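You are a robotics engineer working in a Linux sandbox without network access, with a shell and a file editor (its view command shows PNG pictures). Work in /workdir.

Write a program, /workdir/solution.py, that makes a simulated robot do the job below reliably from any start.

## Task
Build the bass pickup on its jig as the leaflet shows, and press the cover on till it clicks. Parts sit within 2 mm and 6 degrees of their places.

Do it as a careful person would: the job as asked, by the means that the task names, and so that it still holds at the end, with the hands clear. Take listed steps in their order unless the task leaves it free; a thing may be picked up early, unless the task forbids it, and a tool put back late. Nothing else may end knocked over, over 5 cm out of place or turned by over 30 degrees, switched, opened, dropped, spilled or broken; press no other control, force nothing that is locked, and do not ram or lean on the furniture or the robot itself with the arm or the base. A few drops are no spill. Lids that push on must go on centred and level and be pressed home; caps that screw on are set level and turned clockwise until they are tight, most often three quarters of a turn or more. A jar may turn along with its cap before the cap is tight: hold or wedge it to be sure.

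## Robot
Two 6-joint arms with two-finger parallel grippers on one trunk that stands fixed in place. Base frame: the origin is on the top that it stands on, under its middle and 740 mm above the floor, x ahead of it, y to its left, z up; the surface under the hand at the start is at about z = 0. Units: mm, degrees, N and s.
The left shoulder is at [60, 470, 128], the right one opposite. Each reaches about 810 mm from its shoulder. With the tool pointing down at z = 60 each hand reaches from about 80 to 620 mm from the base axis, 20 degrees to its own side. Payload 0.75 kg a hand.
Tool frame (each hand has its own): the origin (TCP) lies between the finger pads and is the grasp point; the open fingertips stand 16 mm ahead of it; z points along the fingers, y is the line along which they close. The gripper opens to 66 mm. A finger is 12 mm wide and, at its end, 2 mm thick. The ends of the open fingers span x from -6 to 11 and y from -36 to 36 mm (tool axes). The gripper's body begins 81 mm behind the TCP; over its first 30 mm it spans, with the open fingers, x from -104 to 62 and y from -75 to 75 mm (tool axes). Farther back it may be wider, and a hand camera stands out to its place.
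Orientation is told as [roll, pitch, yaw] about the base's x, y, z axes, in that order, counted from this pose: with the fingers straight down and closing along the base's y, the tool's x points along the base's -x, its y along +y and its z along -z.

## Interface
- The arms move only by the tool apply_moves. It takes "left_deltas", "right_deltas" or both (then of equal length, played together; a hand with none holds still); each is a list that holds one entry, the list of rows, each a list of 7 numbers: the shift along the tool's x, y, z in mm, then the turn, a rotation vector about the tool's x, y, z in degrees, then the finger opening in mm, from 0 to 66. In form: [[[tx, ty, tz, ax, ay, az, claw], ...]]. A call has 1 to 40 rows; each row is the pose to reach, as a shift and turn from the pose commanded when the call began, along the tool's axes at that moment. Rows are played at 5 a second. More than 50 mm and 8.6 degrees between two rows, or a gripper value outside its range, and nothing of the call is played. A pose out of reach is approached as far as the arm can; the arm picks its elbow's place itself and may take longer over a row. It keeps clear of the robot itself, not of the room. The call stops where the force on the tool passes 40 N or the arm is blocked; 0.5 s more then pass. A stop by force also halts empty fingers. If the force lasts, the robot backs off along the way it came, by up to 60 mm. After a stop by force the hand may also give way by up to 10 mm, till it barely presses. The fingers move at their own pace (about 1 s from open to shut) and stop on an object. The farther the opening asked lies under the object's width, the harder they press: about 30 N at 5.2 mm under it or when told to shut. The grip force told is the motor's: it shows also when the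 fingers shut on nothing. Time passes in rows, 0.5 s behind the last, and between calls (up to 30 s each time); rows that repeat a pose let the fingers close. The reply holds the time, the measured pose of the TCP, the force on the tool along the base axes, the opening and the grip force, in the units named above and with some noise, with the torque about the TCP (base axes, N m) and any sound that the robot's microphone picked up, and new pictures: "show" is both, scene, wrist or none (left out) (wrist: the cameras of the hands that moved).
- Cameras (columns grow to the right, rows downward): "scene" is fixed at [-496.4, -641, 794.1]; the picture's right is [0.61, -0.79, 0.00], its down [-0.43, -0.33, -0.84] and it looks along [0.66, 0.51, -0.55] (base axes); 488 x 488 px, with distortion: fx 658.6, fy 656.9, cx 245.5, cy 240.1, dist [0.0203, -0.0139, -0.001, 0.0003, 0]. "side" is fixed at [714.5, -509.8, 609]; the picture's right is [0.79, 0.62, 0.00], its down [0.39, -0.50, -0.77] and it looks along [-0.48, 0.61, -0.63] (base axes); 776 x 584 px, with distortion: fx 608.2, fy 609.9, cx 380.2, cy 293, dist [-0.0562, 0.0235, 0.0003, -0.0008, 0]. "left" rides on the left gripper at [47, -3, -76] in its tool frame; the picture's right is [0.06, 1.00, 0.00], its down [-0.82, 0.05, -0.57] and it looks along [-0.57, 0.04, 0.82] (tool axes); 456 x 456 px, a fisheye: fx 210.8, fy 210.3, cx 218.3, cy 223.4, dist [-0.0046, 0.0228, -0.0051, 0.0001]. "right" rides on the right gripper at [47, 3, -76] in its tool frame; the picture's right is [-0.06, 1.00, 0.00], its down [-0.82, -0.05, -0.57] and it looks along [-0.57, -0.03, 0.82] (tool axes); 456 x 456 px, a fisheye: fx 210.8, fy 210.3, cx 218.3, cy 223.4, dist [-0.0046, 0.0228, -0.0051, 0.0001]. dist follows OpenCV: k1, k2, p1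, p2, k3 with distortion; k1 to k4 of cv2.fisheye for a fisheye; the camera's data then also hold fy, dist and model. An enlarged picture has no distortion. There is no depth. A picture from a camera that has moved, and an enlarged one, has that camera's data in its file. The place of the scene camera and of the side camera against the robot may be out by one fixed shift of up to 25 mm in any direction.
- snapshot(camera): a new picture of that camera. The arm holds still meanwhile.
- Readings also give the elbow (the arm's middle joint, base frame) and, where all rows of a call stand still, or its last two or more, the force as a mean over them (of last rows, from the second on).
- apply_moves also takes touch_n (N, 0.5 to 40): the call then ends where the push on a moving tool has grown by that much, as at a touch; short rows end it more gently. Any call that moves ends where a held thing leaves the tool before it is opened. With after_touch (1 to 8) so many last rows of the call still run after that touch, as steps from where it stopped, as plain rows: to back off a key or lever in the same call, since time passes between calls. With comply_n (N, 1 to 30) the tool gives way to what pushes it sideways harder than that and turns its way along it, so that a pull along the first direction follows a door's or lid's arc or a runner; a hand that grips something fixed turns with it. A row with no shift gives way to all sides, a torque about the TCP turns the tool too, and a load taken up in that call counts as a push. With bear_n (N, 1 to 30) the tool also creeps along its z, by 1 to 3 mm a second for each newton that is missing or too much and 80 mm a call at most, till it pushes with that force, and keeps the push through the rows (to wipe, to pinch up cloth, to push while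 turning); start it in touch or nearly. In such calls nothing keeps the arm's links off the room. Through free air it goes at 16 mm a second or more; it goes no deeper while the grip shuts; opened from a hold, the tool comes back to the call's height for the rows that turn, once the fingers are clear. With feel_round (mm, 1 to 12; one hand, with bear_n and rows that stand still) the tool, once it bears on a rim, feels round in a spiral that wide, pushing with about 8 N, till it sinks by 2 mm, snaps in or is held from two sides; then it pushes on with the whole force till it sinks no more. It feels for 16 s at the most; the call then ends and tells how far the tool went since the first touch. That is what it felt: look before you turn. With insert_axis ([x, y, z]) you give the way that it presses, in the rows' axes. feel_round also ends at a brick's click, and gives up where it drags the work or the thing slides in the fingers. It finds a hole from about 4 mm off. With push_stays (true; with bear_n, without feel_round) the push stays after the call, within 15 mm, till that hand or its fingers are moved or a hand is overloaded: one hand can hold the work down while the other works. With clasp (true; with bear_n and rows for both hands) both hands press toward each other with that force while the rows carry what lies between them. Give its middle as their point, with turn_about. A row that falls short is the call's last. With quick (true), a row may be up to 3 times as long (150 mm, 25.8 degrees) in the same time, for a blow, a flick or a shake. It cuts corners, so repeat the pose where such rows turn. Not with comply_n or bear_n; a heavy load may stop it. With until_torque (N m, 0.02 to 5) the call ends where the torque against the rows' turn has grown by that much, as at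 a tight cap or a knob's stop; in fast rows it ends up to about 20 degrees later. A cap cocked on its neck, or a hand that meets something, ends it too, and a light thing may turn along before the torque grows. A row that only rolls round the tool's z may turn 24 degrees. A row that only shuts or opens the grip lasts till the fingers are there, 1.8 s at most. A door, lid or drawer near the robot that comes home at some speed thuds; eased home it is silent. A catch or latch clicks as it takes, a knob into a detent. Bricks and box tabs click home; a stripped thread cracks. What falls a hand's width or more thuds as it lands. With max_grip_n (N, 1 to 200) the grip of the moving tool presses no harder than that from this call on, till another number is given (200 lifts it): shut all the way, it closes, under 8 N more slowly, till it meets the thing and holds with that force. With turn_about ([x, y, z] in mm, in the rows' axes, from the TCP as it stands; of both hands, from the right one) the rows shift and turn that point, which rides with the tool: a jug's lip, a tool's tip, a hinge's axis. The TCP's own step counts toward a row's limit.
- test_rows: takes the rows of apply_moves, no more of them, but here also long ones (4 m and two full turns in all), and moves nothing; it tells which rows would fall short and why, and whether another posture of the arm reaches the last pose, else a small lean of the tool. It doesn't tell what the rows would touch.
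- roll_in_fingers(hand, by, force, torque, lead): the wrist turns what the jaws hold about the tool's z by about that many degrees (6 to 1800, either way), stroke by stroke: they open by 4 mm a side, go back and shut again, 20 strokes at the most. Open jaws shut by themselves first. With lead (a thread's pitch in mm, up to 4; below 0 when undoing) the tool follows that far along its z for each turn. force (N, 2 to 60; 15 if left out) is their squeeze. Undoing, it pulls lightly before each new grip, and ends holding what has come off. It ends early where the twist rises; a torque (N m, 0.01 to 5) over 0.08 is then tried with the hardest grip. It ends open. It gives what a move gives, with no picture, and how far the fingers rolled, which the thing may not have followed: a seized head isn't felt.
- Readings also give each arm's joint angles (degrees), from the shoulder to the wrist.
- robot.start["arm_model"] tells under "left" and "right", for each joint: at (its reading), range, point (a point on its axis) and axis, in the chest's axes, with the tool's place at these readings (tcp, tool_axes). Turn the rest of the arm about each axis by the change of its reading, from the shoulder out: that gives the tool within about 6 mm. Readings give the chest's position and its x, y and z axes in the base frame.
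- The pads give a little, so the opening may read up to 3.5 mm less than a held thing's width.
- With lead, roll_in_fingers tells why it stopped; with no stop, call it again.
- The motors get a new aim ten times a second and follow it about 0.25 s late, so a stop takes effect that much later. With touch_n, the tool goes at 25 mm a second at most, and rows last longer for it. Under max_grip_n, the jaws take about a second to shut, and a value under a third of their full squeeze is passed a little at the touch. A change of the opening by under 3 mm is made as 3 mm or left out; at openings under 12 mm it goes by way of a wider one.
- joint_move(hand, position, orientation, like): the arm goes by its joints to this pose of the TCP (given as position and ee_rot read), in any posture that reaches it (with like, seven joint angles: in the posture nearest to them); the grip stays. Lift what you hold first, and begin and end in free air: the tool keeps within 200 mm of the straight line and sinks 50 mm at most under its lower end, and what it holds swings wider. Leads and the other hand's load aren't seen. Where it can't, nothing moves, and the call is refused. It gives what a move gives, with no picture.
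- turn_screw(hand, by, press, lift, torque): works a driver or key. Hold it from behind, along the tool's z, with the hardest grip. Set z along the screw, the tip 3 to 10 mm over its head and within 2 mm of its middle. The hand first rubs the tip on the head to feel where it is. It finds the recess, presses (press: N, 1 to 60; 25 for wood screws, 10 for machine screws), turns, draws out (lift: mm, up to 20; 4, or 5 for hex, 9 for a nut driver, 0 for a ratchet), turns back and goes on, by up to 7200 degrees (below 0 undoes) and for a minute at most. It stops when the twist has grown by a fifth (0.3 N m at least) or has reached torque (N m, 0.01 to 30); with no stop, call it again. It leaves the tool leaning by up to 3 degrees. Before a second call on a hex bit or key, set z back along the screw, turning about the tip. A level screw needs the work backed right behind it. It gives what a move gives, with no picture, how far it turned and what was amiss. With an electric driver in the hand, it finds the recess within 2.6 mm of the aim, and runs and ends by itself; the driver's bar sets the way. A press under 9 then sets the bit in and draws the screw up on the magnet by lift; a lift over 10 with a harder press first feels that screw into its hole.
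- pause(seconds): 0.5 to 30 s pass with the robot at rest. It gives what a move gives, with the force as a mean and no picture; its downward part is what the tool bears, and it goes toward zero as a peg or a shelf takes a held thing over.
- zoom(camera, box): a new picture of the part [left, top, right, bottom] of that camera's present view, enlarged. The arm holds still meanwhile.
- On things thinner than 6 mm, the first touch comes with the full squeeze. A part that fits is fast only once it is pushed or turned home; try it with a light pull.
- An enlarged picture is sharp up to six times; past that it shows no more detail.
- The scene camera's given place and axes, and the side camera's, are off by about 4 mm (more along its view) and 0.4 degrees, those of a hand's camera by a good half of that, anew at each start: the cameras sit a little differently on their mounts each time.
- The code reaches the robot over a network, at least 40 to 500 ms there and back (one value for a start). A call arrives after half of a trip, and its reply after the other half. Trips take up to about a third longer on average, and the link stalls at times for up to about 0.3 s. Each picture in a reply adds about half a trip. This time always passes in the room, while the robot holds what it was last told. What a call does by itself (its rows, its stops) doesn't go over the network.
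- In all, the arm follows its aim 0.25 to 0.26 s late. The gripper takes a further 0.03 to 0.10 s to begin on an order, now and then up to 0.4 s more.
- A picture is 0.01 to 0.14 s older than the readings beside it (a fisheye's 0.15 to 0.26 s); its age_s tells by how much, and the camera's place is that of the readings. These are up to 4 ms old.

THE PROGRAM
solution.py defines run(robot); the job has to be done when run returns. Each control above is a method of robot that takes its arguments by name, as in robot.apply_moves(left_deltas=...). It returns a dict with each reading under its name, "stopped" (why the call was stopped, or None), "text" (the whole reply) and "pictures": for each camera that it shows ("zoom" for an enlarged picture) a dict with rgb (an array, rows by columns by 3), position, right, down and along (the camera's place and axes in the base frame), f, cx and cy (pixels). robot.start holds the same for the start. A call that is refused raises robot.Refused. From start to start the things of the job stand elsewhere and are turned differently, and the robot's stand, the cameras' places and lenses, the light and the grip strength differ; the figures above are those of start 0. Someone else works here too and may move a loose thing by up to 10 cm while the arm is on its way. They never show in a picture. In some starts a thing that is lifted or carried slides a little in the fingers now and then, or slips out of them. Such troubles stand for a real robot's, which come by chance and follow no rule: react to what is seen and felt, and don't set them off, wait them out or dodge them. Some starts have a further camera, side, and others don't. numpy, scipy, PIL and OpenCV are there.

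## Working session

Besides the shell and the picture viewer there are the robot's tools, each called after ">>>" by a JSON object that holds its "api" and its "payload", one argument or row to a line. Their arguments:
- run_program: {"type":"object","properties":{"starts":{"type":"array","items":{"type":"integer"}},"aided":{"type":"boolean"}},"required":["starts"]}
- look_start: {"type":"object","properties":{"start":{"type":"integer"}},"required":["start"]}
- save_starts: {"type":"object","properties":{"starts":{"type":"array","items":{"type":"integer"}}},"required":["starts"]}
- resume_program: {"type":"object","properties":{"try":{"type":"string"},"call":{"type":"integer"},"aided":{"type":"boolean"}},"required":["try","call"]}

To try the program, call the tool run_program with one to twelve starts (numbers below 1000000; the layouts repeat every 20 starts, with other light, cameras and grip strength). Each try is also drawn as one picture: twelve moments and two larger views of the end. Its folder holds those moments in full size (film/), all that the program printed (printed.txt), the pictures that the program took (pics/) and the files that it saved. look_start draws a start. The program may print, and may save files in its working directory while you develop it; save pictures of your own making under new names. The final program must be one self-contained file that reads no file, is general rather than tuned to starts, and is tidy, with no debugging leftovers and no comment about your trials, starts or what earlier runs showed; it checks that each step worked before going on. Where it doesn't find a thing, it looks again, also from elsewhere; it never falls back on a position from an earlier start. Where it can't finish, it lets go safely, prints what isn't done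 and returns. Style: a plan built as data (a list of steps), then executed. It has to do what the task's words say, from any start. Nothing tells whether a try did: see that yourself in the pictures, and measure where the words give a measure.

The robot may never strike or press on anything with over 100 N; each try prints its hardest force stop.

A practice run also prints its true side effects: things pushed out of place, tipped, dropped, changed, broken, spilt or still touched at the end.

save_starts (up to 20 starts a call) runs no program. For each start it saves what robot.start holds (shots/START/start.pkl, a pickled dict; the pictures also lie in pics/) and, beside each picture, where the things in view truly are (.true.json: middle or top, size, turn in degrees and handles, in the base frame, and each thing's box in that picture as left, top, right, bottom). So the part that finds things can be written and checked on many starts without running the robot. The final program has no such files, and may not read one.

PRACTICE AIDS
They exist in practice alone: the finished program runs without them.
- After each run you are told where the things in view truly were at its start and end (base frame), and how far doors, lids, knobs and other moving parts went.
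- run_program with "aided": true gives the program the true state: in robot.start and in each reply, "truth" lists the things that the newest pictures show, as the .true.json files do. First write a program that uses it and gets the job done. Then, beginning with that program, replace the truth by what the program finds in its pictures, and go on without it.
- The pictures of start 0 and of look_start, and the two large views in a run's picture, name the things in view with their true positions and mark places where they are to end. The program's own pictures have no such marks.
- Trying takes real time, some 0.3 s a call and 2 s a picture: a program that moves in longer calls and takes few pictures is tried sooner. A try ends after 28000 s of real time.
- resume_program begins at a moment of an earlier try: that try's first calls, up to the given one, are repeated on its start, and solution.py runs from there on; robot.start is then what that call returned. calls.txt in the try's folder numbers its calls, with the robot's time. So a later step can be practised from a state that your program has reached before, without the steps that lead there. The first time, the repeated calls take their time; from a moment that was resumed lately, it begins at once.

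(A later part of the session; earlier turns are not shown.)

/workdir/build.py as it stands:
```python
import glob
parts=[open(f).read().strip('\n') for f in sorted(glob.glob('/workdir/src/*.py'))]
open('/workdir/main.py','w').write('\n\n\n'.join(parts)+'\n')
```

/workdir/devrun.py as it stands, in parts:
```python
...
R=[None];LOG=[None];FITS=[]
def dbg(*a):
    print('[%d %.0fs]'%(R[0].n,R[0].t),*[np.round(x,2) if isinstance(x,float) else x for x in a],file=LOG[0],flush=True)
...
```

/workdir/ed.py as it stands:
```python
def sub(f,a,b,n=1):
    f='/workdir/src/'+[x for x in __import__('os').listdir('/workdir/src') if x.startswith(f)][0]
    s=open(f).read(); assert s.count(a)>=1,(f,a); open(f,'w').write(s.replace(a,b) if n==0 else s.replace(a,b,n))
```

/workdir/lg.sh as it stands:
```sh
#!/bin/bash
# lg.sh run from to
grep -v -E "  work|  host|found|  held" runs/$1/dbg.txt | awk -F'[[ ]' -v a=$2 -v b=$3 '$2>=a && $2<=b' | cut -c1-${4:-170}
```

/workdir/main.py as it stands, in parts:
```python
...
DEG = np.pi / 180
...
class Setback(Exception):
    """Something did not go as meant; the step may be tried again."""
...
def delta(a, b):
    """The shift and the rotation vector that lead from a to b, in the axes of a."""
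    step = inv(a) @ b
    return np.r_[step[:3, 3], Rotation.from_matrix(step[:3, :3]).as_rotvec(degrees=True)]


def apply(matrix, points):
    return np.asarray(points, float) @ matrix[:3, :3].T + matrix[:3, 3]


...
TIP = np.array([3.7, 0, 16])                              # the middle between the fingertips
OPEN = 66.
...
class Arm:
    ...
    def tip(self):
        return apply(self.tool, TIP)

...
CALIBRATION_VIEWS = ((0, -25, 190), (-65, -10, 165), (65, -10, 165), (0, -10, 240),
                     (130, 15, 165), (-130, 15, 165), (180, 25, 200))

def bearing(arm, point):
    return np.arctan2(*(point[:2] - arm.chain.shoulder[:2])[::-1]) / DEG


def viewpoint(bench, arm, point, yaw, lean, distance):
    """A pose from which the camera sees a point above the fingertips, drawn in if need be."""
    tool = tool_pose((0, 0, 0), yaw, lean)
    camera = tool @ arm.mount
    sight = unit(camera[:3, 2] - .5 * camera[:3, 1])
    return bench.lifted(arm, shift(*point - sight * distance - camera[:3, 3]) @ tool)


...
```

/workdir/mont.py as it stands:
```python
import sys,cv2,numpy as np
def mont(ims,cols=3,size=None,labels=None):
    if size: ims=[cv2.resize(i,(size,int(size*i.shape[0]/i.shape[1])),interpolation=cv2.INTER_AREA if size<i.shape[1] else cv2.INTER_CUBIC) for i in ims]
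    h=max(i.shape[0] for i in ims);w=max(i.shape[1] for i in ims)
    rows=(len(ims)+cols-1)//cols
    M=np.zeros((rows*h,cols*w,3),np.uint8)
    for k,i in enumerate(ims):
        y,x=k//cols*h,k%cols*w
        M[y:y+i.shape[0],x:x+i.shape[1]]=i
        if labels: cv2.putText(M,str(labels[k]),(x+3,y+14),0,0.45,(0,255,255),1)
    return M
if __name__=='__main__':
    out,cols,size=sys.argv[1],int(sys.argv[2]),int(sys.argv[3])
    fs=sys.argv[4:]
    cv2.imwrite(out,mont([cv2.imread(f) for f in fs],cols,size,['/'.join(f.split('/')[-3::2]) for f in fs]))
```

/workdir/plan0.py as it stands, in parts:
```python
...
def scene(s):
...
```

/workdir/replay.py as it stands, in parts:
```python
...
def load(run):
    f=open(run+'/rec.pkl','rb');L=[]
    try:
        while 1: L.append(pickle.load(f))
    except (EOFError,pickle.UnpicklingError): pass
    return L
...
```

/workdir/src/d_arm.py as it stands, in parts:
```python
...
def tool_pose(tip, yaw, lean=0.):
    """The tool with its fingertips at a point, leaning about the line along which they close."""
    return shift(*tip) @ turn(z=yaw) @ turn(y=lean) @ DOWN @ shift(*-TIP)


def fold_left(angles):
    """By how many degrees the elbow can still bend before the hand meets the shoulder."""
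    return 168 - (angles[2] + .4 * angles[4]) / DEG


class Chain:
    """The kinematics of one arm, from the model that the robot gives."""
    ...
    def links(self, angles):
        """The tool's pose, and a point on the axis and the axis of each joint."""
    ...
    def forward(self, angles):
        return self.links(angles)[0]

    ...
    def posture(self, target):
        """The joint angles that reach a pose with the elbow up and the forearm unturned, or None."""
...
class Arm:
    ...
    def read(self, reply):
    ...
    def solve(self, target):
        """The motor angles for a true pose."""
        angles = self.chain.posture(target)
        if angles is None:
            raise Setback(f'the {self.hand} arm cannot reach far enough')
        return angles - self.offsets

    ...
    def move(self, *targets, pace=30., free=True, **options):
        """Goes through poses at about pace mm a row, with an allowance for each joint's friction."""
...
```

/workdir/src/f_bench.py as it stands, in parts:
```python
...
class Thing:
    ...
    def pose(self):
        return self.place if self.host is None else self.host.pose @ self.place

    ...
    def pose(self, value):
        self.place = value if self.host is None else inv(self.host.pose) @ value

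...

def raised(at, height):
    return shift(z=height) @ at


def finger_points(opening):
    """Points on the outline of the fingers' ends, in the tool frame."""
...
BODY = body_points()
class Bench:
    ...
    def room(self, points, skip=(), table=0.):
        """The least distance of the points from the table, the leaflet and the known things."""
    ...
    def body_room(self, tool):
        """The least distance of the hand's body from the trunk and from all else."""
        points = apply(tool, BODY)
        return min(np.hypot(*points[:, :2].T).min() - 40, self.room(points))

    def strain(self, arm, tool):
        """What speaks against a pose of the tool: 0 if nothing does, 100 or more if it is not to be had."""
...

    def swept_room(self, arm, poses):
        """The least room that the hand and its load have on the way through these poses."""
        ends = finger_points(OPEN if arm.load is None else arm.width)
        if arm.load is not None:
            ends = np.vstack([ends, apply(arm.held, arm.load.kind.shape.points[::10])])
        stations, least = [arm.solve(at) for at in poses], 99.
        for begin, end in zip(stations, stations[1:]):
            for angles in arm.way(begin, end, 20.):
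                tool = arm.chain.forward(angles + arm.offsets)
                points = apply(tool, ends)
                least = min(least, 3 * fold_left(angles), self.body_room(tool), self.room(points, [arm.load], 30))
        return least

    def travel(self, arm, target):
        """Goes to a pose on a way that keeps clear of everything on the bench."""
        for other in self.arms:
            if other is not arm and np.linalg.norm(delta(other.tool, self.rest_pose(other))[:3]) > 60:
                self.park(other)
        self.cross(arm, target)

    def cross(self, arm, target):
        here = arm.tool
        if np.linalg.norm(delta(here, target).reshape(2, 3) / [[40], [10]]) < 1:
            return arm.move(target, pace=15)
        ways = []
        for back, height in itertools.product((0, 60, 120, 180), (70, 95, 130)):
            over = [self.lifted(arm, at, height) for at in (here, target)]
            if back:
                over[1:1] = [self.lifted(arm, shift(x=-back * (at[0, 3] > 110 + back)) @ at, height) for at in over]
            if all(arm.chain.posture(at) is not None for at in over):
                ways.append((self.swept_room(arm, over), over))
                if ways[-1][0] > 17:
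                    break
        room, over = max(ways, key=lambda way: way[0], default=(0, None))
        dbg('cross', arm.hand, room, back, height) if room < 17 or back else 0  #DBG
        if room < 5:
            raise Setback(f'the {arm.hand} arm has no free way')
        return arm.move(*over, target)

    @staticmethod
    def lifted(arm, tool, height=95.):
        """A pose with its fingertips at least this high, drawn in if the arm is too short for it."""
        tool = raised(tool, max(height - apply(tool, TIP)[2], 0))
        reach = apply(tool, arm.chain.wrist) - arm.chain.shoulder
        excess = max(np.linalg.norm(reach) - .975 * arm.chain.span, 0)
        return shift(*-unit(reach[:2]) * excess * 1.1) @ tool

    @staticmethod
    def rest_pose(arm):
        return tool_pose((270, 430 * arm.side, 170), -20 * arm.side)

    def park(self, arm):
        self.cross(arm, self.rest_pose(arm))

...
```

```bash
cd /workdir && python - <<'E'
s=open('src/f_bench.py').read()
a=s.index('    def swept_room');b=s.index('    @staticmethod\n    def lifted')
s=s[:a]+'''    def swept_room(self, arm, poses):
        """The room that the hand and its load have at each point of the way through these poses."""
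        ends = finger_points(OPEN if arm.load is None else arm.width)
        if arm.load is not None:
            ends = np.vstack([ends, apply(arm.held, arm.load.kind.shape.points[::10])])
        stations = [arm.solve(at) for at in poses]
        path = stations[:1] + [angles for leg in zip(stations, stations[1:]) for angles in arm.way(*leg, 20.)]
        tools = [arm.chain.forward(angles + arm.offsets) for angles in path]
        return [min(3 * fold_left(angles), self.body_room(tool), self.room(apply(tool, ends), [arm.load], 30))
                for angles, tool in zip(path, tools)]

    def ways(self, arm, here, target):
        """Poses that lead from above one pose to above another: directly, then by turning the hand elsewhere."""
        for height in (70, 95, 130, 170):
            yield [self.lifted(arm, at, height) for at in (here, target)]
        ends = [self.lifted(arm, at, 110) for at in (here, target)]
        rolls = [np.clip(angles[5] + angles[3] * np.cos(angles[4]), -2.8, 2.8) for angles in map(arm.solve, ends)]
        hubs = [np.array([x, y * arm.side, 150]) for x, y in itertools.product((180, 240, 300), range(-40, 400, 80))]
        for hub in sorted(hubs, key=lambda hub: sum(np.linalg.norm(hub - at[:3, 3]) for at in ends)):
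            angles = arm.chain.posture(tool_pose(hub, bearing(arm, hub), -10))
            if angles is not None:
                yield [ends[0], *(arm.chain.forward(np.r_[angles[:5], roll]) for roll in rolls), ends[1]]

    def travel(self, arm, target):
        """Goes to a pose on a way that keeps clear of everything on the bench."""
        for other in self.arms:
            if other is not arm and np.linalg.norm(delta(other.tool, self.rest_pose(other))[:3]) > 60:
                self.park(other)
        self.cross(arm, target)

    def cross(self, arm, target):
        here = arm.tool
        if np.linalg.norm(delta(here, target).reshape(2, 3) / [[40], [10]]) < 1:
            return arm.move(target, pace=15)
        best, most = None, 4.
        for number, way in enumerate(self.ways(arm, here, target)):
            if all(arm.chain.posture(at) is not None for at in way):
                rooms = self.swept_room(arm, way)
                if min(rooms) > most:
                    best, most = way, min(rooms)
                if min(rooms) > min(17, max(rooms[0], 8) - 2, max(rooms[-1], 8) - 2) and most > 4:
                    break
        dbg('cross', arm.hand, most, number) if most < 17 or number > 3 else 0  #DBG
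        if best is None:
            raise Setback(f'the {arm.hand} arm has no free way')
        return arm.move(*best, target)

'''+s[b:]
s=s.replace('''def raised(at, height):''','''def bearing(arm, point):
    return np.arctan2(*(point[:2] - arm.chain.shoulder[:2])[::-1]) / DEG


def raised(at, height):''')
open('src/f_bench.py','w').write(s)
from ed import sub
sub('g_','''def bearing(arm, point):
    return np.arctan2(*(point[:2] - arm.chain.shoulder[:2])[::-1]) / DEG


''','')
E
python build.py; cat > plan5.py <<'E'
from plan0 import *
M.dbg=lambda *a:print('   ',*a)
def setpose(arm,t): arm.angles=arm.solve(t)
def why(b,arm,q):
    tool=arm.chain.forward(q);P=apply(tool,BODY)
    return 'fold %.0f trunk %.0f room %.0f tip %s'%(3*fold_left(q),np.hypot(*P[:,:2].T).min()-40,b.room(P),apply(tool,TIP).round())
for s in map(int,sys.argv[1:]):
    b=scene(s);b.things=[];mid=np.r_[b.jig.pose[:2,3],16]
    for arm in b.arms:
        arm.move=lambda *t,arm=arm,**k:setpose(arm,t[-1])
        setpose(arm,b.rest_pose(arm));out=[]
        for yaw,lean,d in CALIBRATION_VIEWS:
            t=viewpoint(b,arm,mid,bearing(arm,mid)+yaw,lean,d);c=b.strain(arm,t);out.append(round(c))
            if c<=50:
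                try: b.cross(arm,t)
                except Setback as e: print(e,yaw,why(b,arm,arm.solve(t)),b.swept_room(arm,[t,b.lifted(arm,t,110)]))
        b.park(arm);print(s,arm.hand,mid,out)
E
python plan5.py 13 12 19 2 17 8
```

```text
13 left [228. -20.  16.] [0, 1, 0, 0, 0, 100, 100]
    cross right 19.573509817020735 4
    cross right 28.201974221111982 4
13 right [228. -20.  16.] [0, 0, 0, 0, 0, 0, 100]
12 left [374.  16.  16.] [0, 4, 3, 2, 0, 0, 100]
12 right [374.  16.  16.] [0, 20, 20, 10, 2, 1, 100]
    cross left 19.649056107144958 4
19 left [220.  40.  16.] [0, 0, 0, 0, 0, 0, 100]
19 right [220.  40.  16.] [0, 2, 2, 1, 100, 0, 100]
    cross left 19.701890759249522 4
2 left [220.  40.  16.] [0, 0, 0, 0, 0, 0, 100]
2 right [220.  40.  16.] [0, 2, 2, 1, 100, 0, 100]
17 left [348.  23.  16.] [0, 2, 1, 1, 0, 0, 100]
17 right [348.  23.  16.] [0, 16, 19, 4, 1, 1, 100]
8 left [295. -14.  16.] [0, 2, 2, 1, 0, 0, 100]
8 right [295. -14.  16.] [0, 0, 0, 0, 0, 0, 100]
```

```bash
cd /workdir && ./lg.sh 020_start32 0 290 150; python - <<'E'
import pickle,cv2,numpy as np
f=open('runs/020_start32/rec.pkl','rb');pickle.load(f);T=[]
for n in range(1,50):
    name,k,r=pickle.load(f)
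    if name in('snapshot','zoom') and n>8:
        for p in r['pictures'].values():
            im=cv2.resize(p['rgb'][...,::-1],(228,228),interpolation=cv2.INTER_AREA);cv2.putText(im,str(n),(4,16),0,.6,(0,0,255),2);T.append(im)
T=(T+[T[0]*0]*24)[:24]
cv2.imwrite('v/a.png',np.vstack([np.hstack(T[i:i+6]) for i in range(0,24,6)]))
E
```

```text
[5 13s] mount left 0.95 [ 3.77 -2.02 -2.38]
[8 22s] mount right 0.92 [ 1.79 -0.68  0.7 ]
[8 22s] DONE getting the hands ready
[10 27s] leaflet 0.62 [494.  -4.] -6.0
[32 78s] leaflet 0.61 [494.  -4.] -6.0
[35 81s] cross right 7.8 180 130
[38 86s] cross right 21.54 60 70
[46 112s] SETBACK finding the jig the jig was seen from too few sides
[48 116s] leaflet 0.47 [494.  -4.] -6.0
[70 167s] leaflet 0.49 [494.  -4.] -6.0
[73 170s] cross right 10.24 180 130
[84 199s] SETBACK finding the jig the jig was seen from too few sides
[86 204s] leaflet 0.45 [494.   0.] -6.0
[108 255s] leaflet 0.46 [494.  -4.] -6.0
[127 299s] cal [-1.25 -0.08 -0.33  1.55 -0.58  2.6   0.39 -0.01 -0.02] [-1.89 -0.18 -0.52  5.22 -0.88 -0.95 -0.17  0.34 -0.01] rms [0.35 0.36 0.29 0.1
[127 299s] leaflet 0.64 [502. -16.] 0.0
[127 299s] DONE finding the jig
[184 387s] PLAN baseplate left cost 2.29 final True tool [  0.    0.    3.5   0.  -10.    0. ] open 61 from [272.03 191.41  26.04] to [383.31  18.48  
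[187 423s] measure baseplate 0.72 [ 0.57  0.95 -0.03 -1.51  0.5   0.23]
[190 428s] at grasp [ 0.09  0.13  0.33 -0.26 -0.23 -0.33]
[191 431s] closed 50.1 [ 0.1  -0.17  0.44 -0.14 -0.22 -0.23]
[195 441s] sight [ 1.47 -1.65 29.01  0.23  0.33 -0.37] F [ 0.4 -2.1  2.8]
[198 445s] sight [ 0.23 -0.39 10.65 -0.23 -0.21 -0.1 ] F [-3.4  4.7 -4.2]
[200 447s] sight [ 0.8   0.65  6.79 -0.03  0.18 -0.05] F [0.3 0.7 5.9]
[204 457s] sight [ 0.84  0.82  6.8   0.14  0.18 -0.03] F [ 1.8 -3.   1.6]
[207 460s] sight [ 1.87  0.61 12.96  0.3  -0.28 -0.07] F [-3.8  5.5 -2.3]
[210 463s] sight [ 1.33  0.15 11.8  -0.31  0.25 -0.14] F [-8.1 10.8 -1.3]
[212 465s] sight [ 1.99  0.7   8.25  0.15 -0.24  0.06] F [ 5.5 -8.4  1.2]
[216 476s] sight [ 1.67  1.16  7.88  0.36  0.2  -0.05] F [-2.1  2.6  0.6]
[219 479s] sight [ 1.39 -0.36 11.56 -0.19 -0.01 -0.15] F [-8.1 10.  -0.8]
[221 481s] sight [3.19 1.15 7.96 0.08 0.1  0.02] F [ 0.8 -2.2  7.6]
[225 491s] sight [ 3.64  1.52  7.94  0.27  0.09 -0.16] F [ 6.6 -8.5  3.4]
[227 492s] sight [ 1.64 -0.03 12.    0.07  0.37 -0.21] F [ 6.8 -9.7 -3. ]
[229 494s] sight [ 1.47 -0.48 12.26 -0.12 -0.04 -0.24] F [  9.8 -13.2  -2.5]
[231 496s] sight [ 1.11 -0.47 12.64 -0.14 -0.1  -0.19] F [ 5.8 -7.4 -2.9]
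[233 498s] sight [ 0.68  0.21  6.66  0.09  0.13 -0.01] F [-0.3  0.8  5.2]
[237 508s] sight [ 0.75  0.7   6.68  0.16  0.1  -0.01] F [0.4 0.6 3.8]
[241 513s] sight [ 0.05 -0.3  11.51 -0.3   0.46 -0.08] F [-0.5  0.6 -4.8]
[243 515s] sight [ 1.29  1.24  7.25 -0.06  0.12  0.06] F [ 3.4 -5.1  9.2]
[247 525s] sight [1.5  1.57 7.63 0.17 0.05 0.1 ] F [ 2.1 -5.   3.6]
[247 525s] SETBACK baseplate on the jig the baseplate does not go onto its seat
[258 546s] PLAN baseplate left cost 25.53 final True tool [ 0.   0.  -0.3  0.   0.   0. ] open 61 from [270.  30.  10.] to [384.37  18.47  26.17]
[260 549s] measure baseplate 0.83 [ 2.43  1.26 -0.75 -0.45  0.54  0.07]
[266 559s] at grasp [-0.09  0.82 -0.74 -0.19 -0.27 -0.1 ]
[267 562s] closed 50.1 [ 0.11  0.51 -0.72 -0.19 -0.17  0.  ]
[271 571s] sight [-1.84  0.16 28.27  0.27  0.29 -0.2 ] F [-0.9  2.7  1.8]
[274 575s] sight [-0.38  0.82 11.14  0.21 -0.15  0.1 ] F [-4.4  7.4 -1.3]
[276 578s] sight [ 0.7   0.3   2.14 -0.15  1.4   0.43] F [-1.3  1.9  1.7]
[276 578s] IN baseplate 0
[282 587s] CHECK baseplate 0.75 [-0.33  0.18  0.44 -0.03  0.55 -0.28]
[282 587s] DONE baseplate on the jig
[282 587s] PLAN ferrite bar left cost 2.26 final True tool [  0.    0.   -1.5   0.  -10.    0. ] open 22 from [331.81 192.42  18.58] to [382.24  18.29
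[284 591s] measure ferrite bar 0.76 [ 1.32  0.88 -0.02  0.    0.02  0.02]
[287 596s] at grasp [-0.3   0.47  0.33 -0.02  0.04  0.1 ]
[288 598s] closed 10.8 [-0.45  0.48  0.67 -0.04 -0.06  0.  ]
```

View /workdir/v/a.png

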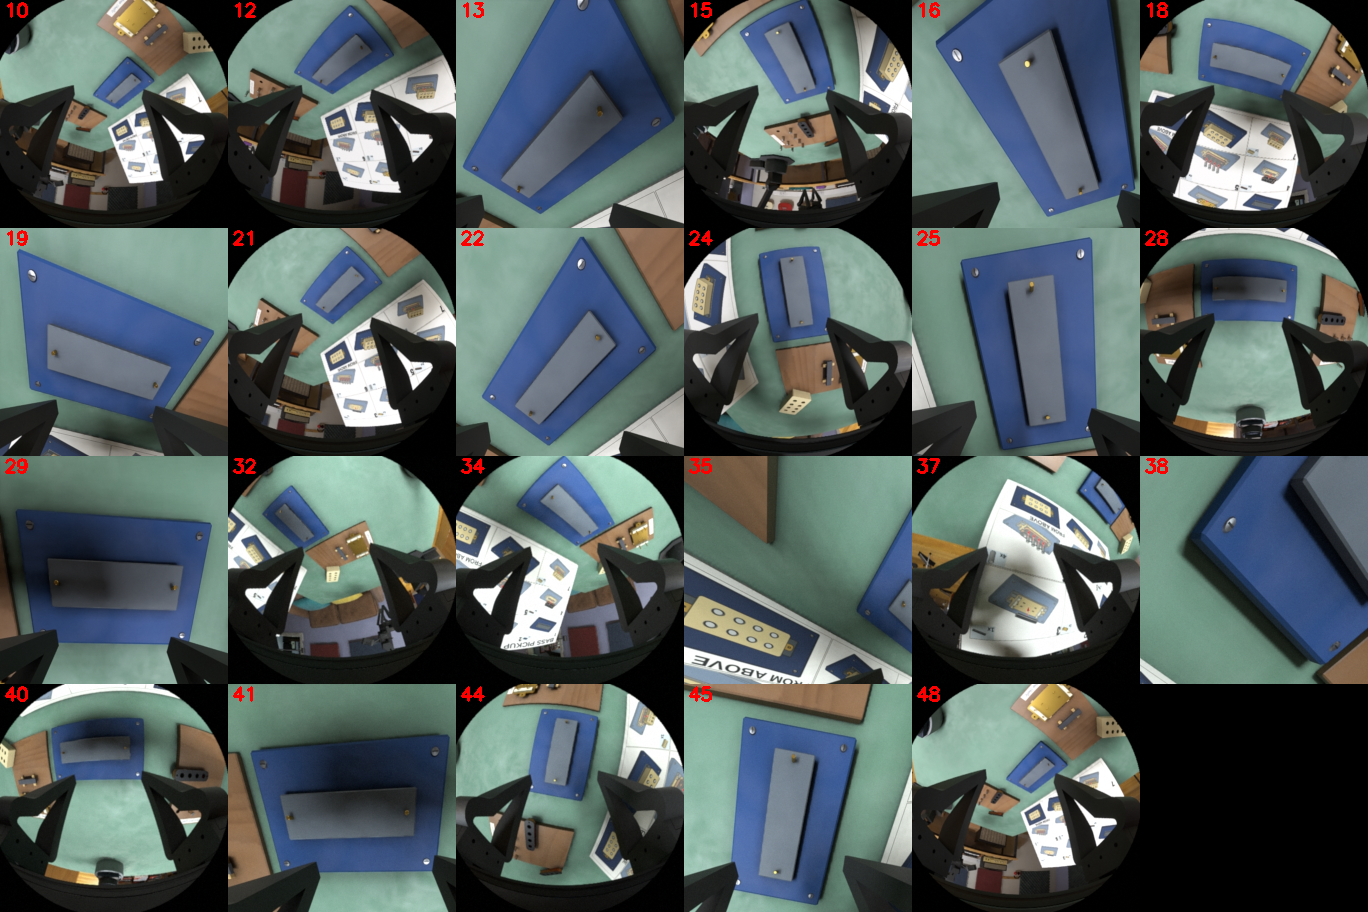

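```bash
cd /workdir && cat > an14.py <<'E'
from plan0 import *
d=sys.argv[1];a,c=int(sys.argv[2]),int(sys.argv[3])
st=pickle.load(open(d+'/rec.pkl','rb'));ch={h:Chain(st,h) for h in('left','right')}
f=open(d+'/mov.pkl','rb')
while True:
    try: n,_,h,free,begin,end,ang,aim,bias=pickle.load(f)
    except EOFError: break
    if a<=n<=c:
        C=ch[h];tip=lambda q:apply(C.forward(q),TIP)
        print(n,h[0],int(free),'step',(tip(end)-tip(begin)).round(1),'miss',(tip(ang)-tip(end)).round(1),'dq',((end-begin)/DEG).round(1),'eq',((ang-end)/DEG).round(2),'st %.2f'%(np.linalg.norm(apply(C.forward(end),C.wrist)-C.shoulder)/C.span))
E
python an14.py runs/020_start32 192 246; grep -E "  work|  held" runs/020_start32/dbg.txt | awk -F'[[ ]' '$2>=195 && $2<=233' | cut -c1-90
```

```text
192 l 1 step [ 0.2  0.  29.9] miss [-0.6  0.2 -1.1] dq [ 0.  -3.2 -2.1  0.3  5.3 -0.6] eq [ 0.05  0.01  0.24  0.02 -0.27  0.24] st 0.65
193 l 1 step [ -0.2   0.1 -19.9] miss [-1.3  0.1  1.1] dq [ 0.   0.9  2.3  0.1 -3.2 -0.4] eq [ 0.14 -0.12 -0.02 -0.13  0.29  0.06] st 0.90
196 l 1 step [  1.3   1.5 -17.4] miss [-0.7  1.  -1.9] dq [-0.4  0.7  2.1  0.5 -3.  -0.4] eq [-0.04  0.    0.36  0.11 -0.15 -0.34] st 0.89
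197 l 1 step [ 0.7 -1.   1.9] miss [-0.6  0.5 -0.7] dq [ 0.  -0.  -0.4 -0.1  0.1  0.3] eq [ 0.01 -0.02  0.16  0.01  0.   -0.23] st 0.89
199 l 0 step [ 0.3  0.3 -7.5] miss [0.5 0.3 3.6] dq [ 0.1  0.5  0.6 -0.3 -1.1  0.1] eq [-0.12 -0.31 -0.13  0.15  0.33 -0.15] st 0.89
201 l 0 step [-0.7  0.8 -5.2] miss [0.4 0.1 5. ] dq [-0.  -0.   1.1  0.2 -1.2 -0.2] eq [ 0.02 -0.43 -0.19 -0.19  0.43  0.16] st 0.89
205 l 1 step [-0.8  0.8  4.8] miss [-1.2  1.3 -1.4] dq [-0.1 -0.6  0.1  0.2  0.4 -0.1] eq [ 0.04 -0.03  0.3  -0.05  0.08  0.05] st 0.89
206 l 1 step [ 1.2 -1.3  1.4] miss [ 0.5 -0.9  1.2] dq [-0.   0.  -0.3  0.1 -0.1 -0. ] eq [ 0.02 -0.09 -0.06 -0.02 -0.14 -0.04] st 0.89
208 l 1 step [-0.6  1.9 -1.3] miss [-1.1  0.8  0.2] dq [-0.1 -0.   0.3  0.1  0.2 -0. ] eq [ 0.08 -0.33  0.57 -0.07 -0.28  0.02] st 0.89
209 l 1 step [ 1.1 -0.8 -0.2] miss [-0.4 -0.4 -0. ] dq [-0.1  0.3 -0.6  0.1  0.3 -0. ] eq [ 0.08  0.11 -0.21 -0.06  0.2  -0.05] st 0.89
211 l 0 step [-0.3  1.4 -8.7] miss [ 0.4 -1.1  5.2] dq [-0.  -0.1  1.9 -0.  -2.2 -0.2] eq [-0.   -0.22 -0.61  0.07  0.65  0.09] st 0.89
213 l 0 step [-0.8  2.1 -6.6] miss [ 1.1 -1.7  6.1] dq [-0.1  0.2  0.9  0.  -0.8 -0.2] eq [-0.01 -0.43 -0.37  0.07  0.17  0.17] st 0.89
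217 l 1 step [-1.2  1.6  3.7] miss [-1.3  0.5 -0.3] dq [-0.2 -0.6  0.4  0.4  0.3 -0.2] eq [ 0.12 -0.19  0.4  -0.11 -0.16  0.06] st 0.89
218 l 1 step [ 1.3 -0.5  0.3] miss [-0.7 -0.2 -0.3] dq [-0.1  0.2 -0.4  0.1  0.2 -0.1] eq [ 0.06  0.    0.05  0.05 -0.02 -0.05] st 0.89
220 l 0 step [ 0.3  1.4 -8.4] miss [ 0.8 -2.   4.6] dq [-0.1  0.2  1.3 -0.1 -1.6 -0.1] eq [ 0.01 -0.25 -0.41  0.14  0.15 -0.03] st 0.88
222 l 0 step [-1.3  3.2 -6.3] miss [ 0.7 -2.3  6. ] dq [-0.2 -0.3  1.9  0.3 -1.5 -0.5] eq [ 0.1  -0.22 -0.75 -0.06  0.54  0.14] st 0.88
226 l 1 step [-1.5  3.6  3.7] miss [ 0.  -0.6  0.3] dq [-0.2 -1.   1.1  0.3  0.  -0.1] eq [ 0.11  0.2  -0.46 -0.23  0.41  0.05] st 0.88
228 l 1 step [-0.   1.6 -0.4] miss [-0.5 -0.5  0.3] dq [-0.2 -0.5  1.   0.4 -0.7 -0.2] eq [ 0.04 -0.04  0.02  0.08 -0.02 -0.27] st 0.88
230 l 1 step [ 0.5  1.5 -0.6] miss [-0.8  0.   0.8] dq [-0.1 -0.2  0.5 -0.1 -0.4  0.2] eq [ 0.03 -0.28  0.37  0.13 -0.25 -0.19] st 0.88
232 l 0 step [ 0.4  1.2 -9.5] miss [0.1 0.5 3.4] dq [-0.   0.4  1.1 -0.1 -1.6 -0. ] eq [-0.04 -0.44  0.14 -0.02  0.1   0.02] st 0.88
234 l 0 step [-0.3  0.7 -5.1] miss [0.2 0.5 4.8] dq [-0.1  0.2  0.8  0.3 -0.9 -0.3] eq [ 0.01 -0.39 -0.26 -0.22  0.64  0.22] st 0.87
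238 l 1 step [-0.7  0.7  4.9] miss [-0.8 -0.2 -2. ] dq [-0.1 -0.5 -0.   0.2  0.6 -0. ] eq [ 0.04  0.28 -0.14  0.1   0.16 -0.05] st 0.88
239 l 1 step [0.8 0.2 2. ] miss [-1.   0.4 -1.7] dq [-0.  -0.3  0.1 -0.1 -0.2  0.1] eq [ 0.04  0.18 -0.04  0.02  0.23 -0.02] st 0.88
240 l 1 step [ 1.  -0.4  1.7] miss [-0.7  0.8 -0.3] dq [-0.  -0.2  0.  -0.  -0.2  0. ] eq [ 0.08  0.14 -0.26 -0.23  0.56  0.15] st 0.88
242 l 0 step [ 0.2  0.1 -8.4] miss [ 1.3 -0.   4. ] dq [-0.   0.2  1.5  0.2 -2.1 -0.3] eq [-0.03 -0.04 -0.74 -0.27  0.85  0.24] st 0.87
244 l 0 step [-1.3  1.3 -5.6] miss [ 1.  -0.4  5.8] dq [ 0.  -0.1  1.3  0.1 -1.3 -0.3] eq [-0.01 -0.54 -0.13 -0.15  0.19  0.19] st 0.87
[195 441s]  held 0.7 [ 0.44  0.21 -0.23 -0.01  0.03 -0.04] f 242.3
[195 441s]  work 0.79 [ 0.13 -0.46 -0.25  0.34  0.06  0.16]
[198 445s]  held 0.68 [-0.03  0.02  0.02  0.13  0.04  0.03] f 246.8
[198 445s]  work 0.79 [-0.19 -0.35  0.35 -0.21 -0.33 -0.16]
[200 447s]  held 0.67 [-0.01 -0.01  0.01  0.05  0.31  0.02] f 244.7
[200 447s]  work 0.8 [ 0.22 -0.18  0.01  0.02  0.02  0.01]
[204 457s]  held 0.7 [-0.   -0.02  0.02 -0.19  0.48 -0.03] f 245.9
[204 457s]  work 0.8 [-0.07  0.14  0.02 -0.01 -0.03 -0.02]
[207 460s]  held 0.68 [-0.01  0.01 -0.02  0.12 -0.08 -0.02] f 246.1
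[207 460s]  work 0.82 [ 0.07 -0.26  0.05  0.05 -0.01  0.03]
[210 463s]  held 0.7 [ 0.02  0.03  0.03 -0.2   0.07  0.01] f 247.4
[210 463s]  work 0.8 [ 0.01 -0.02 -0.1  -0.04  0.03 -0.  ]
[212 465s]  held 0.67 [ 0.   -0.   -0.01  0.11 -0.03 -0.01] f 242.6
[212 465s]  work 0.82 [ 0.04  0.28  0.13  0.07 -0.02 -0.03]
[216 476s]  held 0.7 [-0.03  0.01  0.02  0.03  0.67  0.05] f 244.7
[216 476s]  work 0.82 [-0.16 -0.14  0.02 -0.08 -0.02  0.05]
[219 479s]  held 0.69 [ 0.   -0.03 -0.   -0.03 -0.01 -0.04] f 249.8
[219 479s]  work 0.8 [-0.2   0.04 -0.14  0.02  0.03 -0.02]
[221 481s]  held 0.71 [-0.03  0.01  0.02 -0.02  0.59  0.02] f 239.2
[221 481s]  work 0.78 [ 0.12 -0.07  0.26  0.   -0.03 -0.02]
[225 491s]  held 0.73 [-0.01 -0.    0.08 -0.01  0.69  0.01] f 237.5
[225 491s]  work 0.79 [ 0.25  0.17 -0.22 -0.01 -0.02 -0.  ]
[227 492s]  held 0.74 [ 0.    0.01  0.04 -0.01  0.03  0.04] f 250.3
[227 492s]  work 0.83 [-0.03  0.07  0.12  0.09  0.04  0.03]
[229 494s]  held 0.72 [ 0.01 -0.01 -0.03 -0.03 -0.02 -0.02] f 251.6
[229 494s]  work 0.8 [-0.13 -0.08 -0.02 -0.05  0.02 -0.04]
[231 496s]  held 0.74 [-0.    0.    0.03 -0.06  0.03  0.03] f 253.2
[231 496s]  work 0.82 [-0.01  0.    0.07 -0.05  0.02  0.02]
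[233 498s]  held 0.76 [-0.03 -0.02  0.02  0.1   0.32  0.  ] f 250.7
[233 498s]  work 0.82 [ 0.2  -0.25 -0.08 -0.03 -0.09 -0.03]
```

```bash
cd /workdir && cat > an15.py <<'E'
import sys,re,glob,numpy as np,collections
tot=collections.Counter();
for d in sys.argv[1:]:
    seq=[];kind=None
    for l in open(d+'/dbg.txt'):
        if ' PLAN ' in l: kind=l.split()[3:6];seq=[]
        m=re.search(r'\] sight \[(.*?)\] F \[(.*?)\]',l)
        if m: seq.append((int(l[1:].split()[0]),np.array(m.group(1).split(),float),np.array(m.group(2).split(),float)))
        if ' IN ' in l or 'does not go' in l:
            ent={'baseplate':7.6,'ferrite':2.65,'coil':11.75}.get(kind[0],19.25)
            low=[s for s in seq if s[1][2]<ent+1.6]
            tot[kind[0],min(len(low),3) if ' IN ' in l else 'fail']+=1
            if len(low)>1: print(d[5:],kind[0],[k for k in kind if k in('left','right')][0][0],seq[0][0],' '.join('%s(%.1f %.1f %.1f|%.0f)'%('*' if s[1][2]<ent+1.6 else '',*s[1][:2],s[1][2]-ent,s[2][2]) for s in seq[1:])[:420],'IN' if ' IN ' in l else 'FAIL')
print(sorted(tot.items(),key=str))
E
python an15.py runs/018* runs/020*
```

```text
018_start20 coil r 167 (-1.2 0.2 5.7|-1) *(0.1 0.1 -1.5|-0) *(-0.0 -0.6 -5.3|0) IN
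018_start20 cover l 457 (-1.4 -0.9 4.2|-1) (-1.6 -0.8 4.2|-0) (-1.3 -1.8 3.1|-1) *(-1.6 -0.8 -1.4|7) *(-1.0 -1.4 -5.8|-1) IN
018_start23 coil r 176 (0.0 1.7 4.0|-2) (0.1 2.5 2.3|1) (0.3 1.9 5.0|-4) *(1.2 1.2 0.8|8) *(0.6 0.0 -2.9|-1) IN
018_start23 pole r 359 (1.5 0.2 3.2|-1) *(-3.7 0.8 0.6|3) *(-2.8 0.8 -7.2|-4) *(3.8 0.6 1.0|0) (0.1 1.9 4.5|1) (1.6 2.2 2.2|0) *(1.8 2.3 0.4|4) *(-0.6 0.2 -9.1|0) IN
018_start23 pole r 401 (0.6 -1.5 4.0|-0) (0.2 0.0 4.5|-3) *(-0.1 0.3 -0.4|10) *(-0.8 -0.0 -4.4|-1) IN
018_start25 pole r 266 (-1.6 -1.2 5.0|-3) (-1.4 -0.5 3.7|-1) (-0.9 -0.7 4.0|-2) *(-0.3 -2.2 0.4|10) *(0.6 -2.2 0.4|3) (0.2 -0.1 2.6|1) *(0.2 -0.6 -0.4|10) *(-0.3 -0.2 -6.2|1) IN
018_start25 pole r 309 (-2.3 0.3 4.3|-2) (-0.4 0.7 3.8|-2) *(-2.1 -0.1 0.0|4) *(-1.9 -0.4 -6.4|1) IN
018_start25 pole r 446 (-0.1 1.9 3.5|-2) (0.2 0.6 3.7|-1) *(0.3 0.0 -1.4|8) *(0.1 0.1 -6.3|3) IN
018_start28 baseplate l 115 (0.9 0.4 4.8|-1) *(0.9 0.6 -1.0|10) *(0.4 0.3 -7.1|0) IN
018_start28 coil r 185 (1.1 -0.7 3.5|4) *(1.3 -1.1 0.7|9) *(0.3 -0.4 -6.6|1) IN
018_start28 pole r 348 (1.0 0.8 5.6|2) *(2.1 0.5 0.7|9) *(-1.2 -0.1 -6.1|-1) IN
020_start26 baseplate l 120 (0.9 0.2 4.5|-3) *(0.5 0.4 -1.1|8) *(0.4 0.1 -6.3|-2) IN
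020_start26 pole r 237 *(-2.1 0.5 1.2|-0) (-0.8 1.3 3.9|-2) (-1.0 1.2 5.2|-1) *(-1.6 -0.2 -4.4|3) IN
020_start29 ferrite l 141 (0.5 -1.2 4.7|-4) *(1.1 -2.2 -0.1|11) *(1.1 -2.9 0.0|1) (0.2 -1.1 4.5|1) *(0.2 -2.1 0.0|11) *(0.6 -2.8 0.1|1) (0.1 -0.2 4.3|-3) *(0.3 -0.7 0.1|9) *(0.9 -2.4 0.2|-0) (-1.2 0.9 3.7|-0) *(-0.3 -2.5 0.1|11) *(-0.3 -2.3 0.1|5) (0.2 -0.3 3.1|1) *(-0.0 0.3 0.1|10) *(0.7 -2.2 0.2|2) FAIL
020_start29 ferrite l 212 (-0.9 0.5 1.6|-4) *(0.2 -1.4 -2.6|8) *(1.6 -0.2 -4.4|2) IN
020_start30 ferrite l 148 (-0.3 -1.0 4.4|3) *(-1.7 0.9 0.2|6) *(-1.2 0.2 -2.7|4) IN
020_start30 pole r 258 (1.2 -2.1 7.3|-3) (-0.3 0.1 4.9|0) *(0.9 -0.2 -1.0|9) *(-0.1 -0.2 -6.9|-0) IN
020_start30 pole r 363 (-1.2 -1.0 3.1|3) (-1.0 -0.5 4.6|-2) *(-0.4 -0.8 -0.9|4) *(0.2 -0.1 -5.2|1) IN
020_start30 cover l 475 (0.2 -1.6 2.7|2) (-0.4 -1.4 3.8|-2) *(-1.1 -1.7 -0.9|7) *(-1.4 -1.2 -5.4|-0) IN
020_start31 pole r 230 (-0.6 0.4 4.8|-1) *(-0.4 0.1 -0.6|11) *(-0.7 0.1 -8.4|-1) IN
020_start31 pole r 255 (0.9 -0.2 4.6|-2) *(0.1 2.1 0.5|8) *(1.1 3.9 1.1|7) (-0.1 0.3 5.2|-1) *(-1.0 0.2 -4.0|3) IN
020_start31 pole r 308 (-0.7 0.6 5.8|-5) *(-0.4 1.2 -0.4|2) *(-0.9 0.2 -7.2|1) IN
020_start32 baseplate l 195 (0.2 -0.4 3.1|-4) *(0.8 0.7 -0.8|6) *(0.8 0.8 -0.8|2) (1.9 0.6 5.4|-2) (1.3 0.1 4.2|-1) *(2.0 0.7 0.7|1) *(1.7 1.2 0.3|1) (1.4 -0.4 4.0|-1) *(3.2 1.1 0.4|8) *(3.6 1.5 0.3|3) (1.6 -0.0 4.4|-3) (1.5 -0.5 4.7|-2) (1.1 -0.5 5.0|-3) *(0.7 0.2 -0.9|5) *(0.8 0.7 -0.9|4) (0.1 -0.3 3.9|-5) *(1.3 1.2 -0.3|9) *(1.5 1.6 0.0|4) FAIL
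020_start32 pole r 404 (-0.2 0.9 5.7|0) *(-2.2 0.3 -4.8|1) *(-0.8 -0.0 -8.0|2) IN
020_start32 pole r 496 (-1.9 0.7 4.1|-1) (-0.7 0.3 4.2|-0) *(0.4 0.2 -0.9|6) *(0.2 0.2 -6.4|-2) IN
020_start48 ferrite l 141 (-1.9 0.3 2.7|1) (-1.6 0.2 3.5|-0) (-0.9 0.3 3.8|-2) *(-1.3 1.0 -1.3|8) *(1.6 0.9 -1.2|1) (-0.3 -0.1 3.9|-5) *(-0.6 0.7 -1.2|9) IN
020_start48 pole r 431 (-0.9 0.7 2.7|3) *(-2.0 0.7 0.4|2) *(-0.7 -0.1 -6.9|0) IN
020_start48 pole r 458 (-2.2 0.6 3.7|3) (0.7 1.1 3.8|-3) *(-2.5 0.6 -0.1|1) *(-2.1 0.5 -5.1|-0) (-0.2 0.6 3.1|-5) *(-2.2 0.1 -2.0|0) *(-2.0 0.2 -5.1|-1) (1.7 0.8 2.2|-5) (-0.8 0.8 4.8|0) *(-1.0 0.1 -3.8|4) IN
[(('baseplate', 'fail'), 1), (('baseplate', 1), 9), (('baseplate', 2), 2), (('coil', 1), 21), (('coil', 2), 3), (('cover', 1), 4), (('cover', 2), 2), (('ferrite', 'fail'), 1), (('ferrite', 1), 8), (('ferrite', 2), 2), (('ferrite', 3), 1), (('pole', 1), 53), (('pole', 2), 12), (('pole', 3), 4)]
```

```bash
cd /workdir && ./lg.sh 020_start29 130 222 130 | head -14; ls runs/020_start29/o01[4-9]*sight* | head -30 | xargs -n1 basename | tr '\n' ' '; grep -E "  work|  held|  host" runs/020_start29/dbg.txt | awk -F'[[ ]' '$2>=141 && $2<=150' | cut -c1-90; python mont.py v/a.png 2 680 $(ls runs/020_start29/o01[4-9]*sight* | sed -n '3p;9p') runs/020_start29/o0212_sight.jpg $(ls runs/020_start29/o02[1-2]*sight* | sed -n '4p')
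```

```text
[130 276s] CHECK baseplate 0.75 [-0.93 -0.31  0.71  0.15  0.27  0.11]
[130 276s] DONE baseplate on the jig
[130 276s] PLAN ferrite bar left cost 0.0 final True tool [ 0.   0.  -1.5  0.   0.   0. ] open 22 from [266.45 227.34  18.15] to [
[132 280s] measure ferrite bar 0.77 [-0.06  0.19 -2.95  1.69 -4.47  0.37]
[136 288s] at grasp [-0.39 -0.47 -0.17 -0.05 -0.11 -0.35]
[137 290s] closed 10.8 [-0.49 -0.36 -0.16 -0.05 -0.11 -0.35]
[141 296s] sight [ 0.68  0.37 30.69 -0.86  3.7   0.72] F [ 1.2 -2.   3.5]
[144 300s] sight [ 0.52 -1.25  7.3  -0.1   0.71  0.11] F [-0.2  2.5 -3.7]
[146 302s] sight [ 1.06 -2.21  2.55 -0.26  0.08  0.14] F [ 1.8 -4.3 11.1]
[150 312s] sight [ 1.11 -2.91  2.65 -0.9  -0.27  0.1 ] F [ 1.  -2.2  1.4]
[153 315s] sight [ 0.25 -1.15  7.18 -0.27  0.    0.13] F [-0.9  2.4  1.2]
[155 318s] sight [ 0.24 -2.09  2.65 -0.43 -0.06 -0.04] F [ 1.5 -4.3 11.2]
[159 328s] sight [ 0.63 -2.79  2.77 -0.43 -0.06 -0.03] F [-1.1  2.8  0.9]
[162 331s] sight [ 0.1  -0.21  6.98  0.12  0.04  0.22] F [ 2.2 -4.9 -3.2]
o0141_sight.jpg o0144_sight.jpg o0146_sight.jpg o0150_sight.jpg o0153_sight.jpg o0155_sight.jpg o0159_sight.jpg o0162_sight.jpg o0164_sight.jpg o0168_sight.jpg o0172_sight.jpg o0174_sight.jpg o0178_sight.jpg o0182_sight.jpg o0184_sight.jpg o0188_sight.jpg [141 296s]  held 0.44 [ 0.96  0.13  0.04 -0.   -0.03  0.75] f 439.5
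[141 296s]  held 0.87 [ 1.44  0.27  2.97 -0.76  4.23  0.44] f 439.5
[141 296s]  work 0.78 [-0.19 -0.2   0.07 -0.04  0.3   0.02]
[141 296s]  host 0.41 [ 0.2  -0.35  0.17  0.01  0.01  0.01]
[144 300s]  held 0.88 [-0.04 -0.02 -0.01 -0.    0.15 -0.  ] f 446.6
[144 300s]  work 0.8 [-0.52  0.28  0.04  0.07 -0.5  -0.08]
[144 300s]  host 0.83 [ 0.15 -0.34  0.08  0.    0.05  0.02]
[146 302s]  held 0.9 [ 0.   -0.    0.01  0.    0.12 -0.03] f 441.6
[146 302s]  work 0.83 [ 0.11 -0.01 -0.05 -0.05  0.05  0.07]
[146 302s]  host 0.83 [ 0.15 -0.33  0.05 -0.01  0.06  0.05]
[150 312s]  held 0.87 [-0.02 -0.02  0.01 -0.    0.05 -0.02] f 442.3
[150 312s]  work 0.85 [-0.18  0.12 -0.01  0.05  0.05 -0.03]
[150 312s]  host 0.85 [ 0.14 -0.33  0.03 -0.02  0.05  0.05]
```

View /workdir/v/a.png

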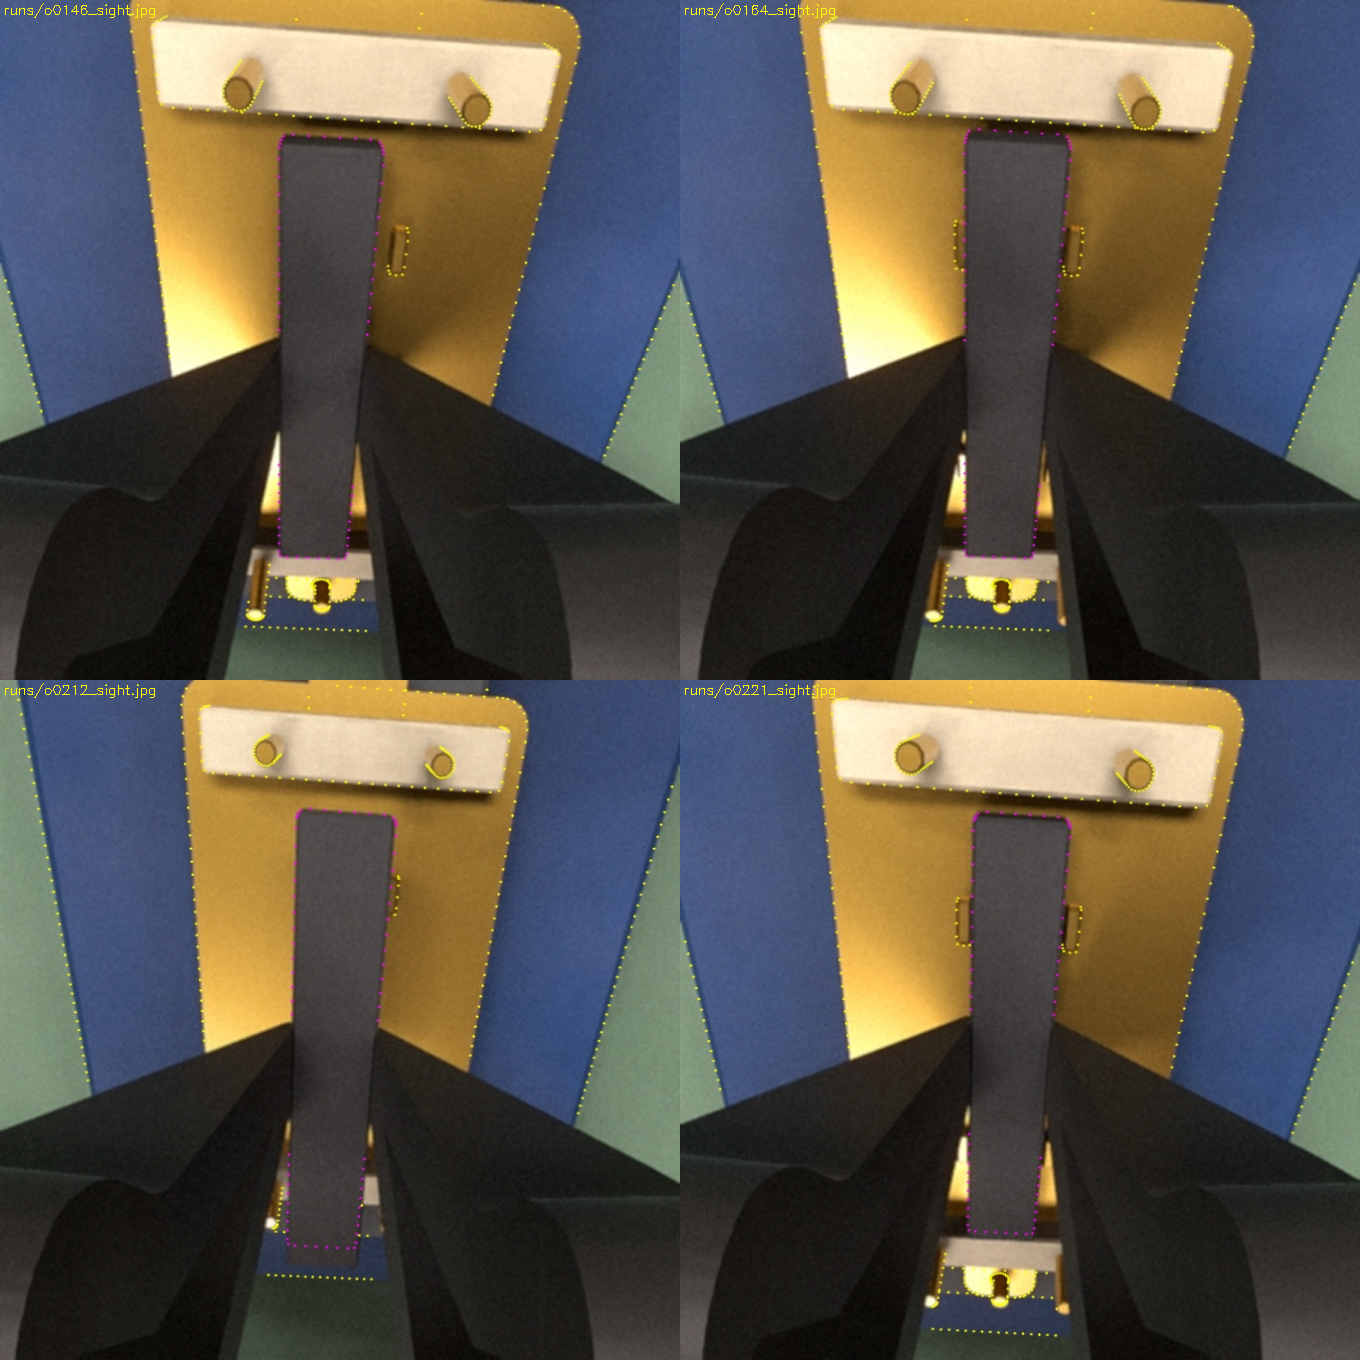

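```bash
cd /workdir && cat > an16.py <<'E'
from plan0 import *
rows=[]
for d in sys.argv[1:]:
    f=open(d+'/rec.pkl','rb');st=pickle.load(f);ch={h:Chain(st,h) for h in('left','right')};R={};n=0
    while True:
        try: name,k,r=pickle.load(f)
        except EOFError: break
        n+=1
        if name=='apply_moves': R[n]={a:b for a,b in r.items() if a.endswith(('_force','_torque'))}
    f=open(d+'/mov.pkl','rb');X=[]
    while True:
        try: n,_,h,free,begin,end,ang,aim,bias=pickle.load(f)
        except EOFError: break
        tool,pts,ax=ch[h].links(ang);F=np.array(R[n][h+'_force']);T=np.array(R[n][h+'_torque'])
        tau=np.cross(ax,(tool[:3,3]-pts)/1000)@F+ax@T
        lev=np.cross(ax,pts-apply(tool,(0,0,-110)))[:,2]/1000
        X.append((h=='left',tau,aim-ang,lev))
    for h in (0,1):
        x=[a for a in X if a[0]==h];tau,e,lev=(np.array([a[i] for a in x]) for i in (1,2,3));out=[]
        for j in range(6):
            A=np.c_[tau[:,j],lev[:,j],np.ones(len(e))];c=np.linalg.lstsq(A,e[:,j],rcond=None)[0]
            out.append('%.0f(%.2f)'%(-1/c[0],np.std(A@c-e[:,j])/np.std(e[:,j])))
        print(d[5:],h,len(x),' '.join(out))
E
python an16.py runs/020_start32 runs/020_start29 runs/018_start20
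```

```text
020_start32 0 175 218(0.90) 249(0.75) 382(0.70) -403(0.81) 3421(0.90) 22(0.84)
020_start32 1 123 207(0.90) 290(0.78) 483(0.77) -461(0.89) 4382(0.98) 21(0.62)
020_start29 0 119 267(0.96) 180(0.65) 302(0.65) -229(0.77) -5747(0.98) 20(0.77)
020_start29 1 101 207(0.90) 248(0.64) 344(0.68) 2901(0.91) 754(0.94) 25(0.84)
018_start20 0 167 204(0.89) 173(0.69) 414(0.80) -2424(0.92) 2469(0.99) 20(0.72)
018_start20 1 105 169(0.91) 257(0.83) 328(0.69) -333(0.81) 5419(0.96) 17(0.60)
```

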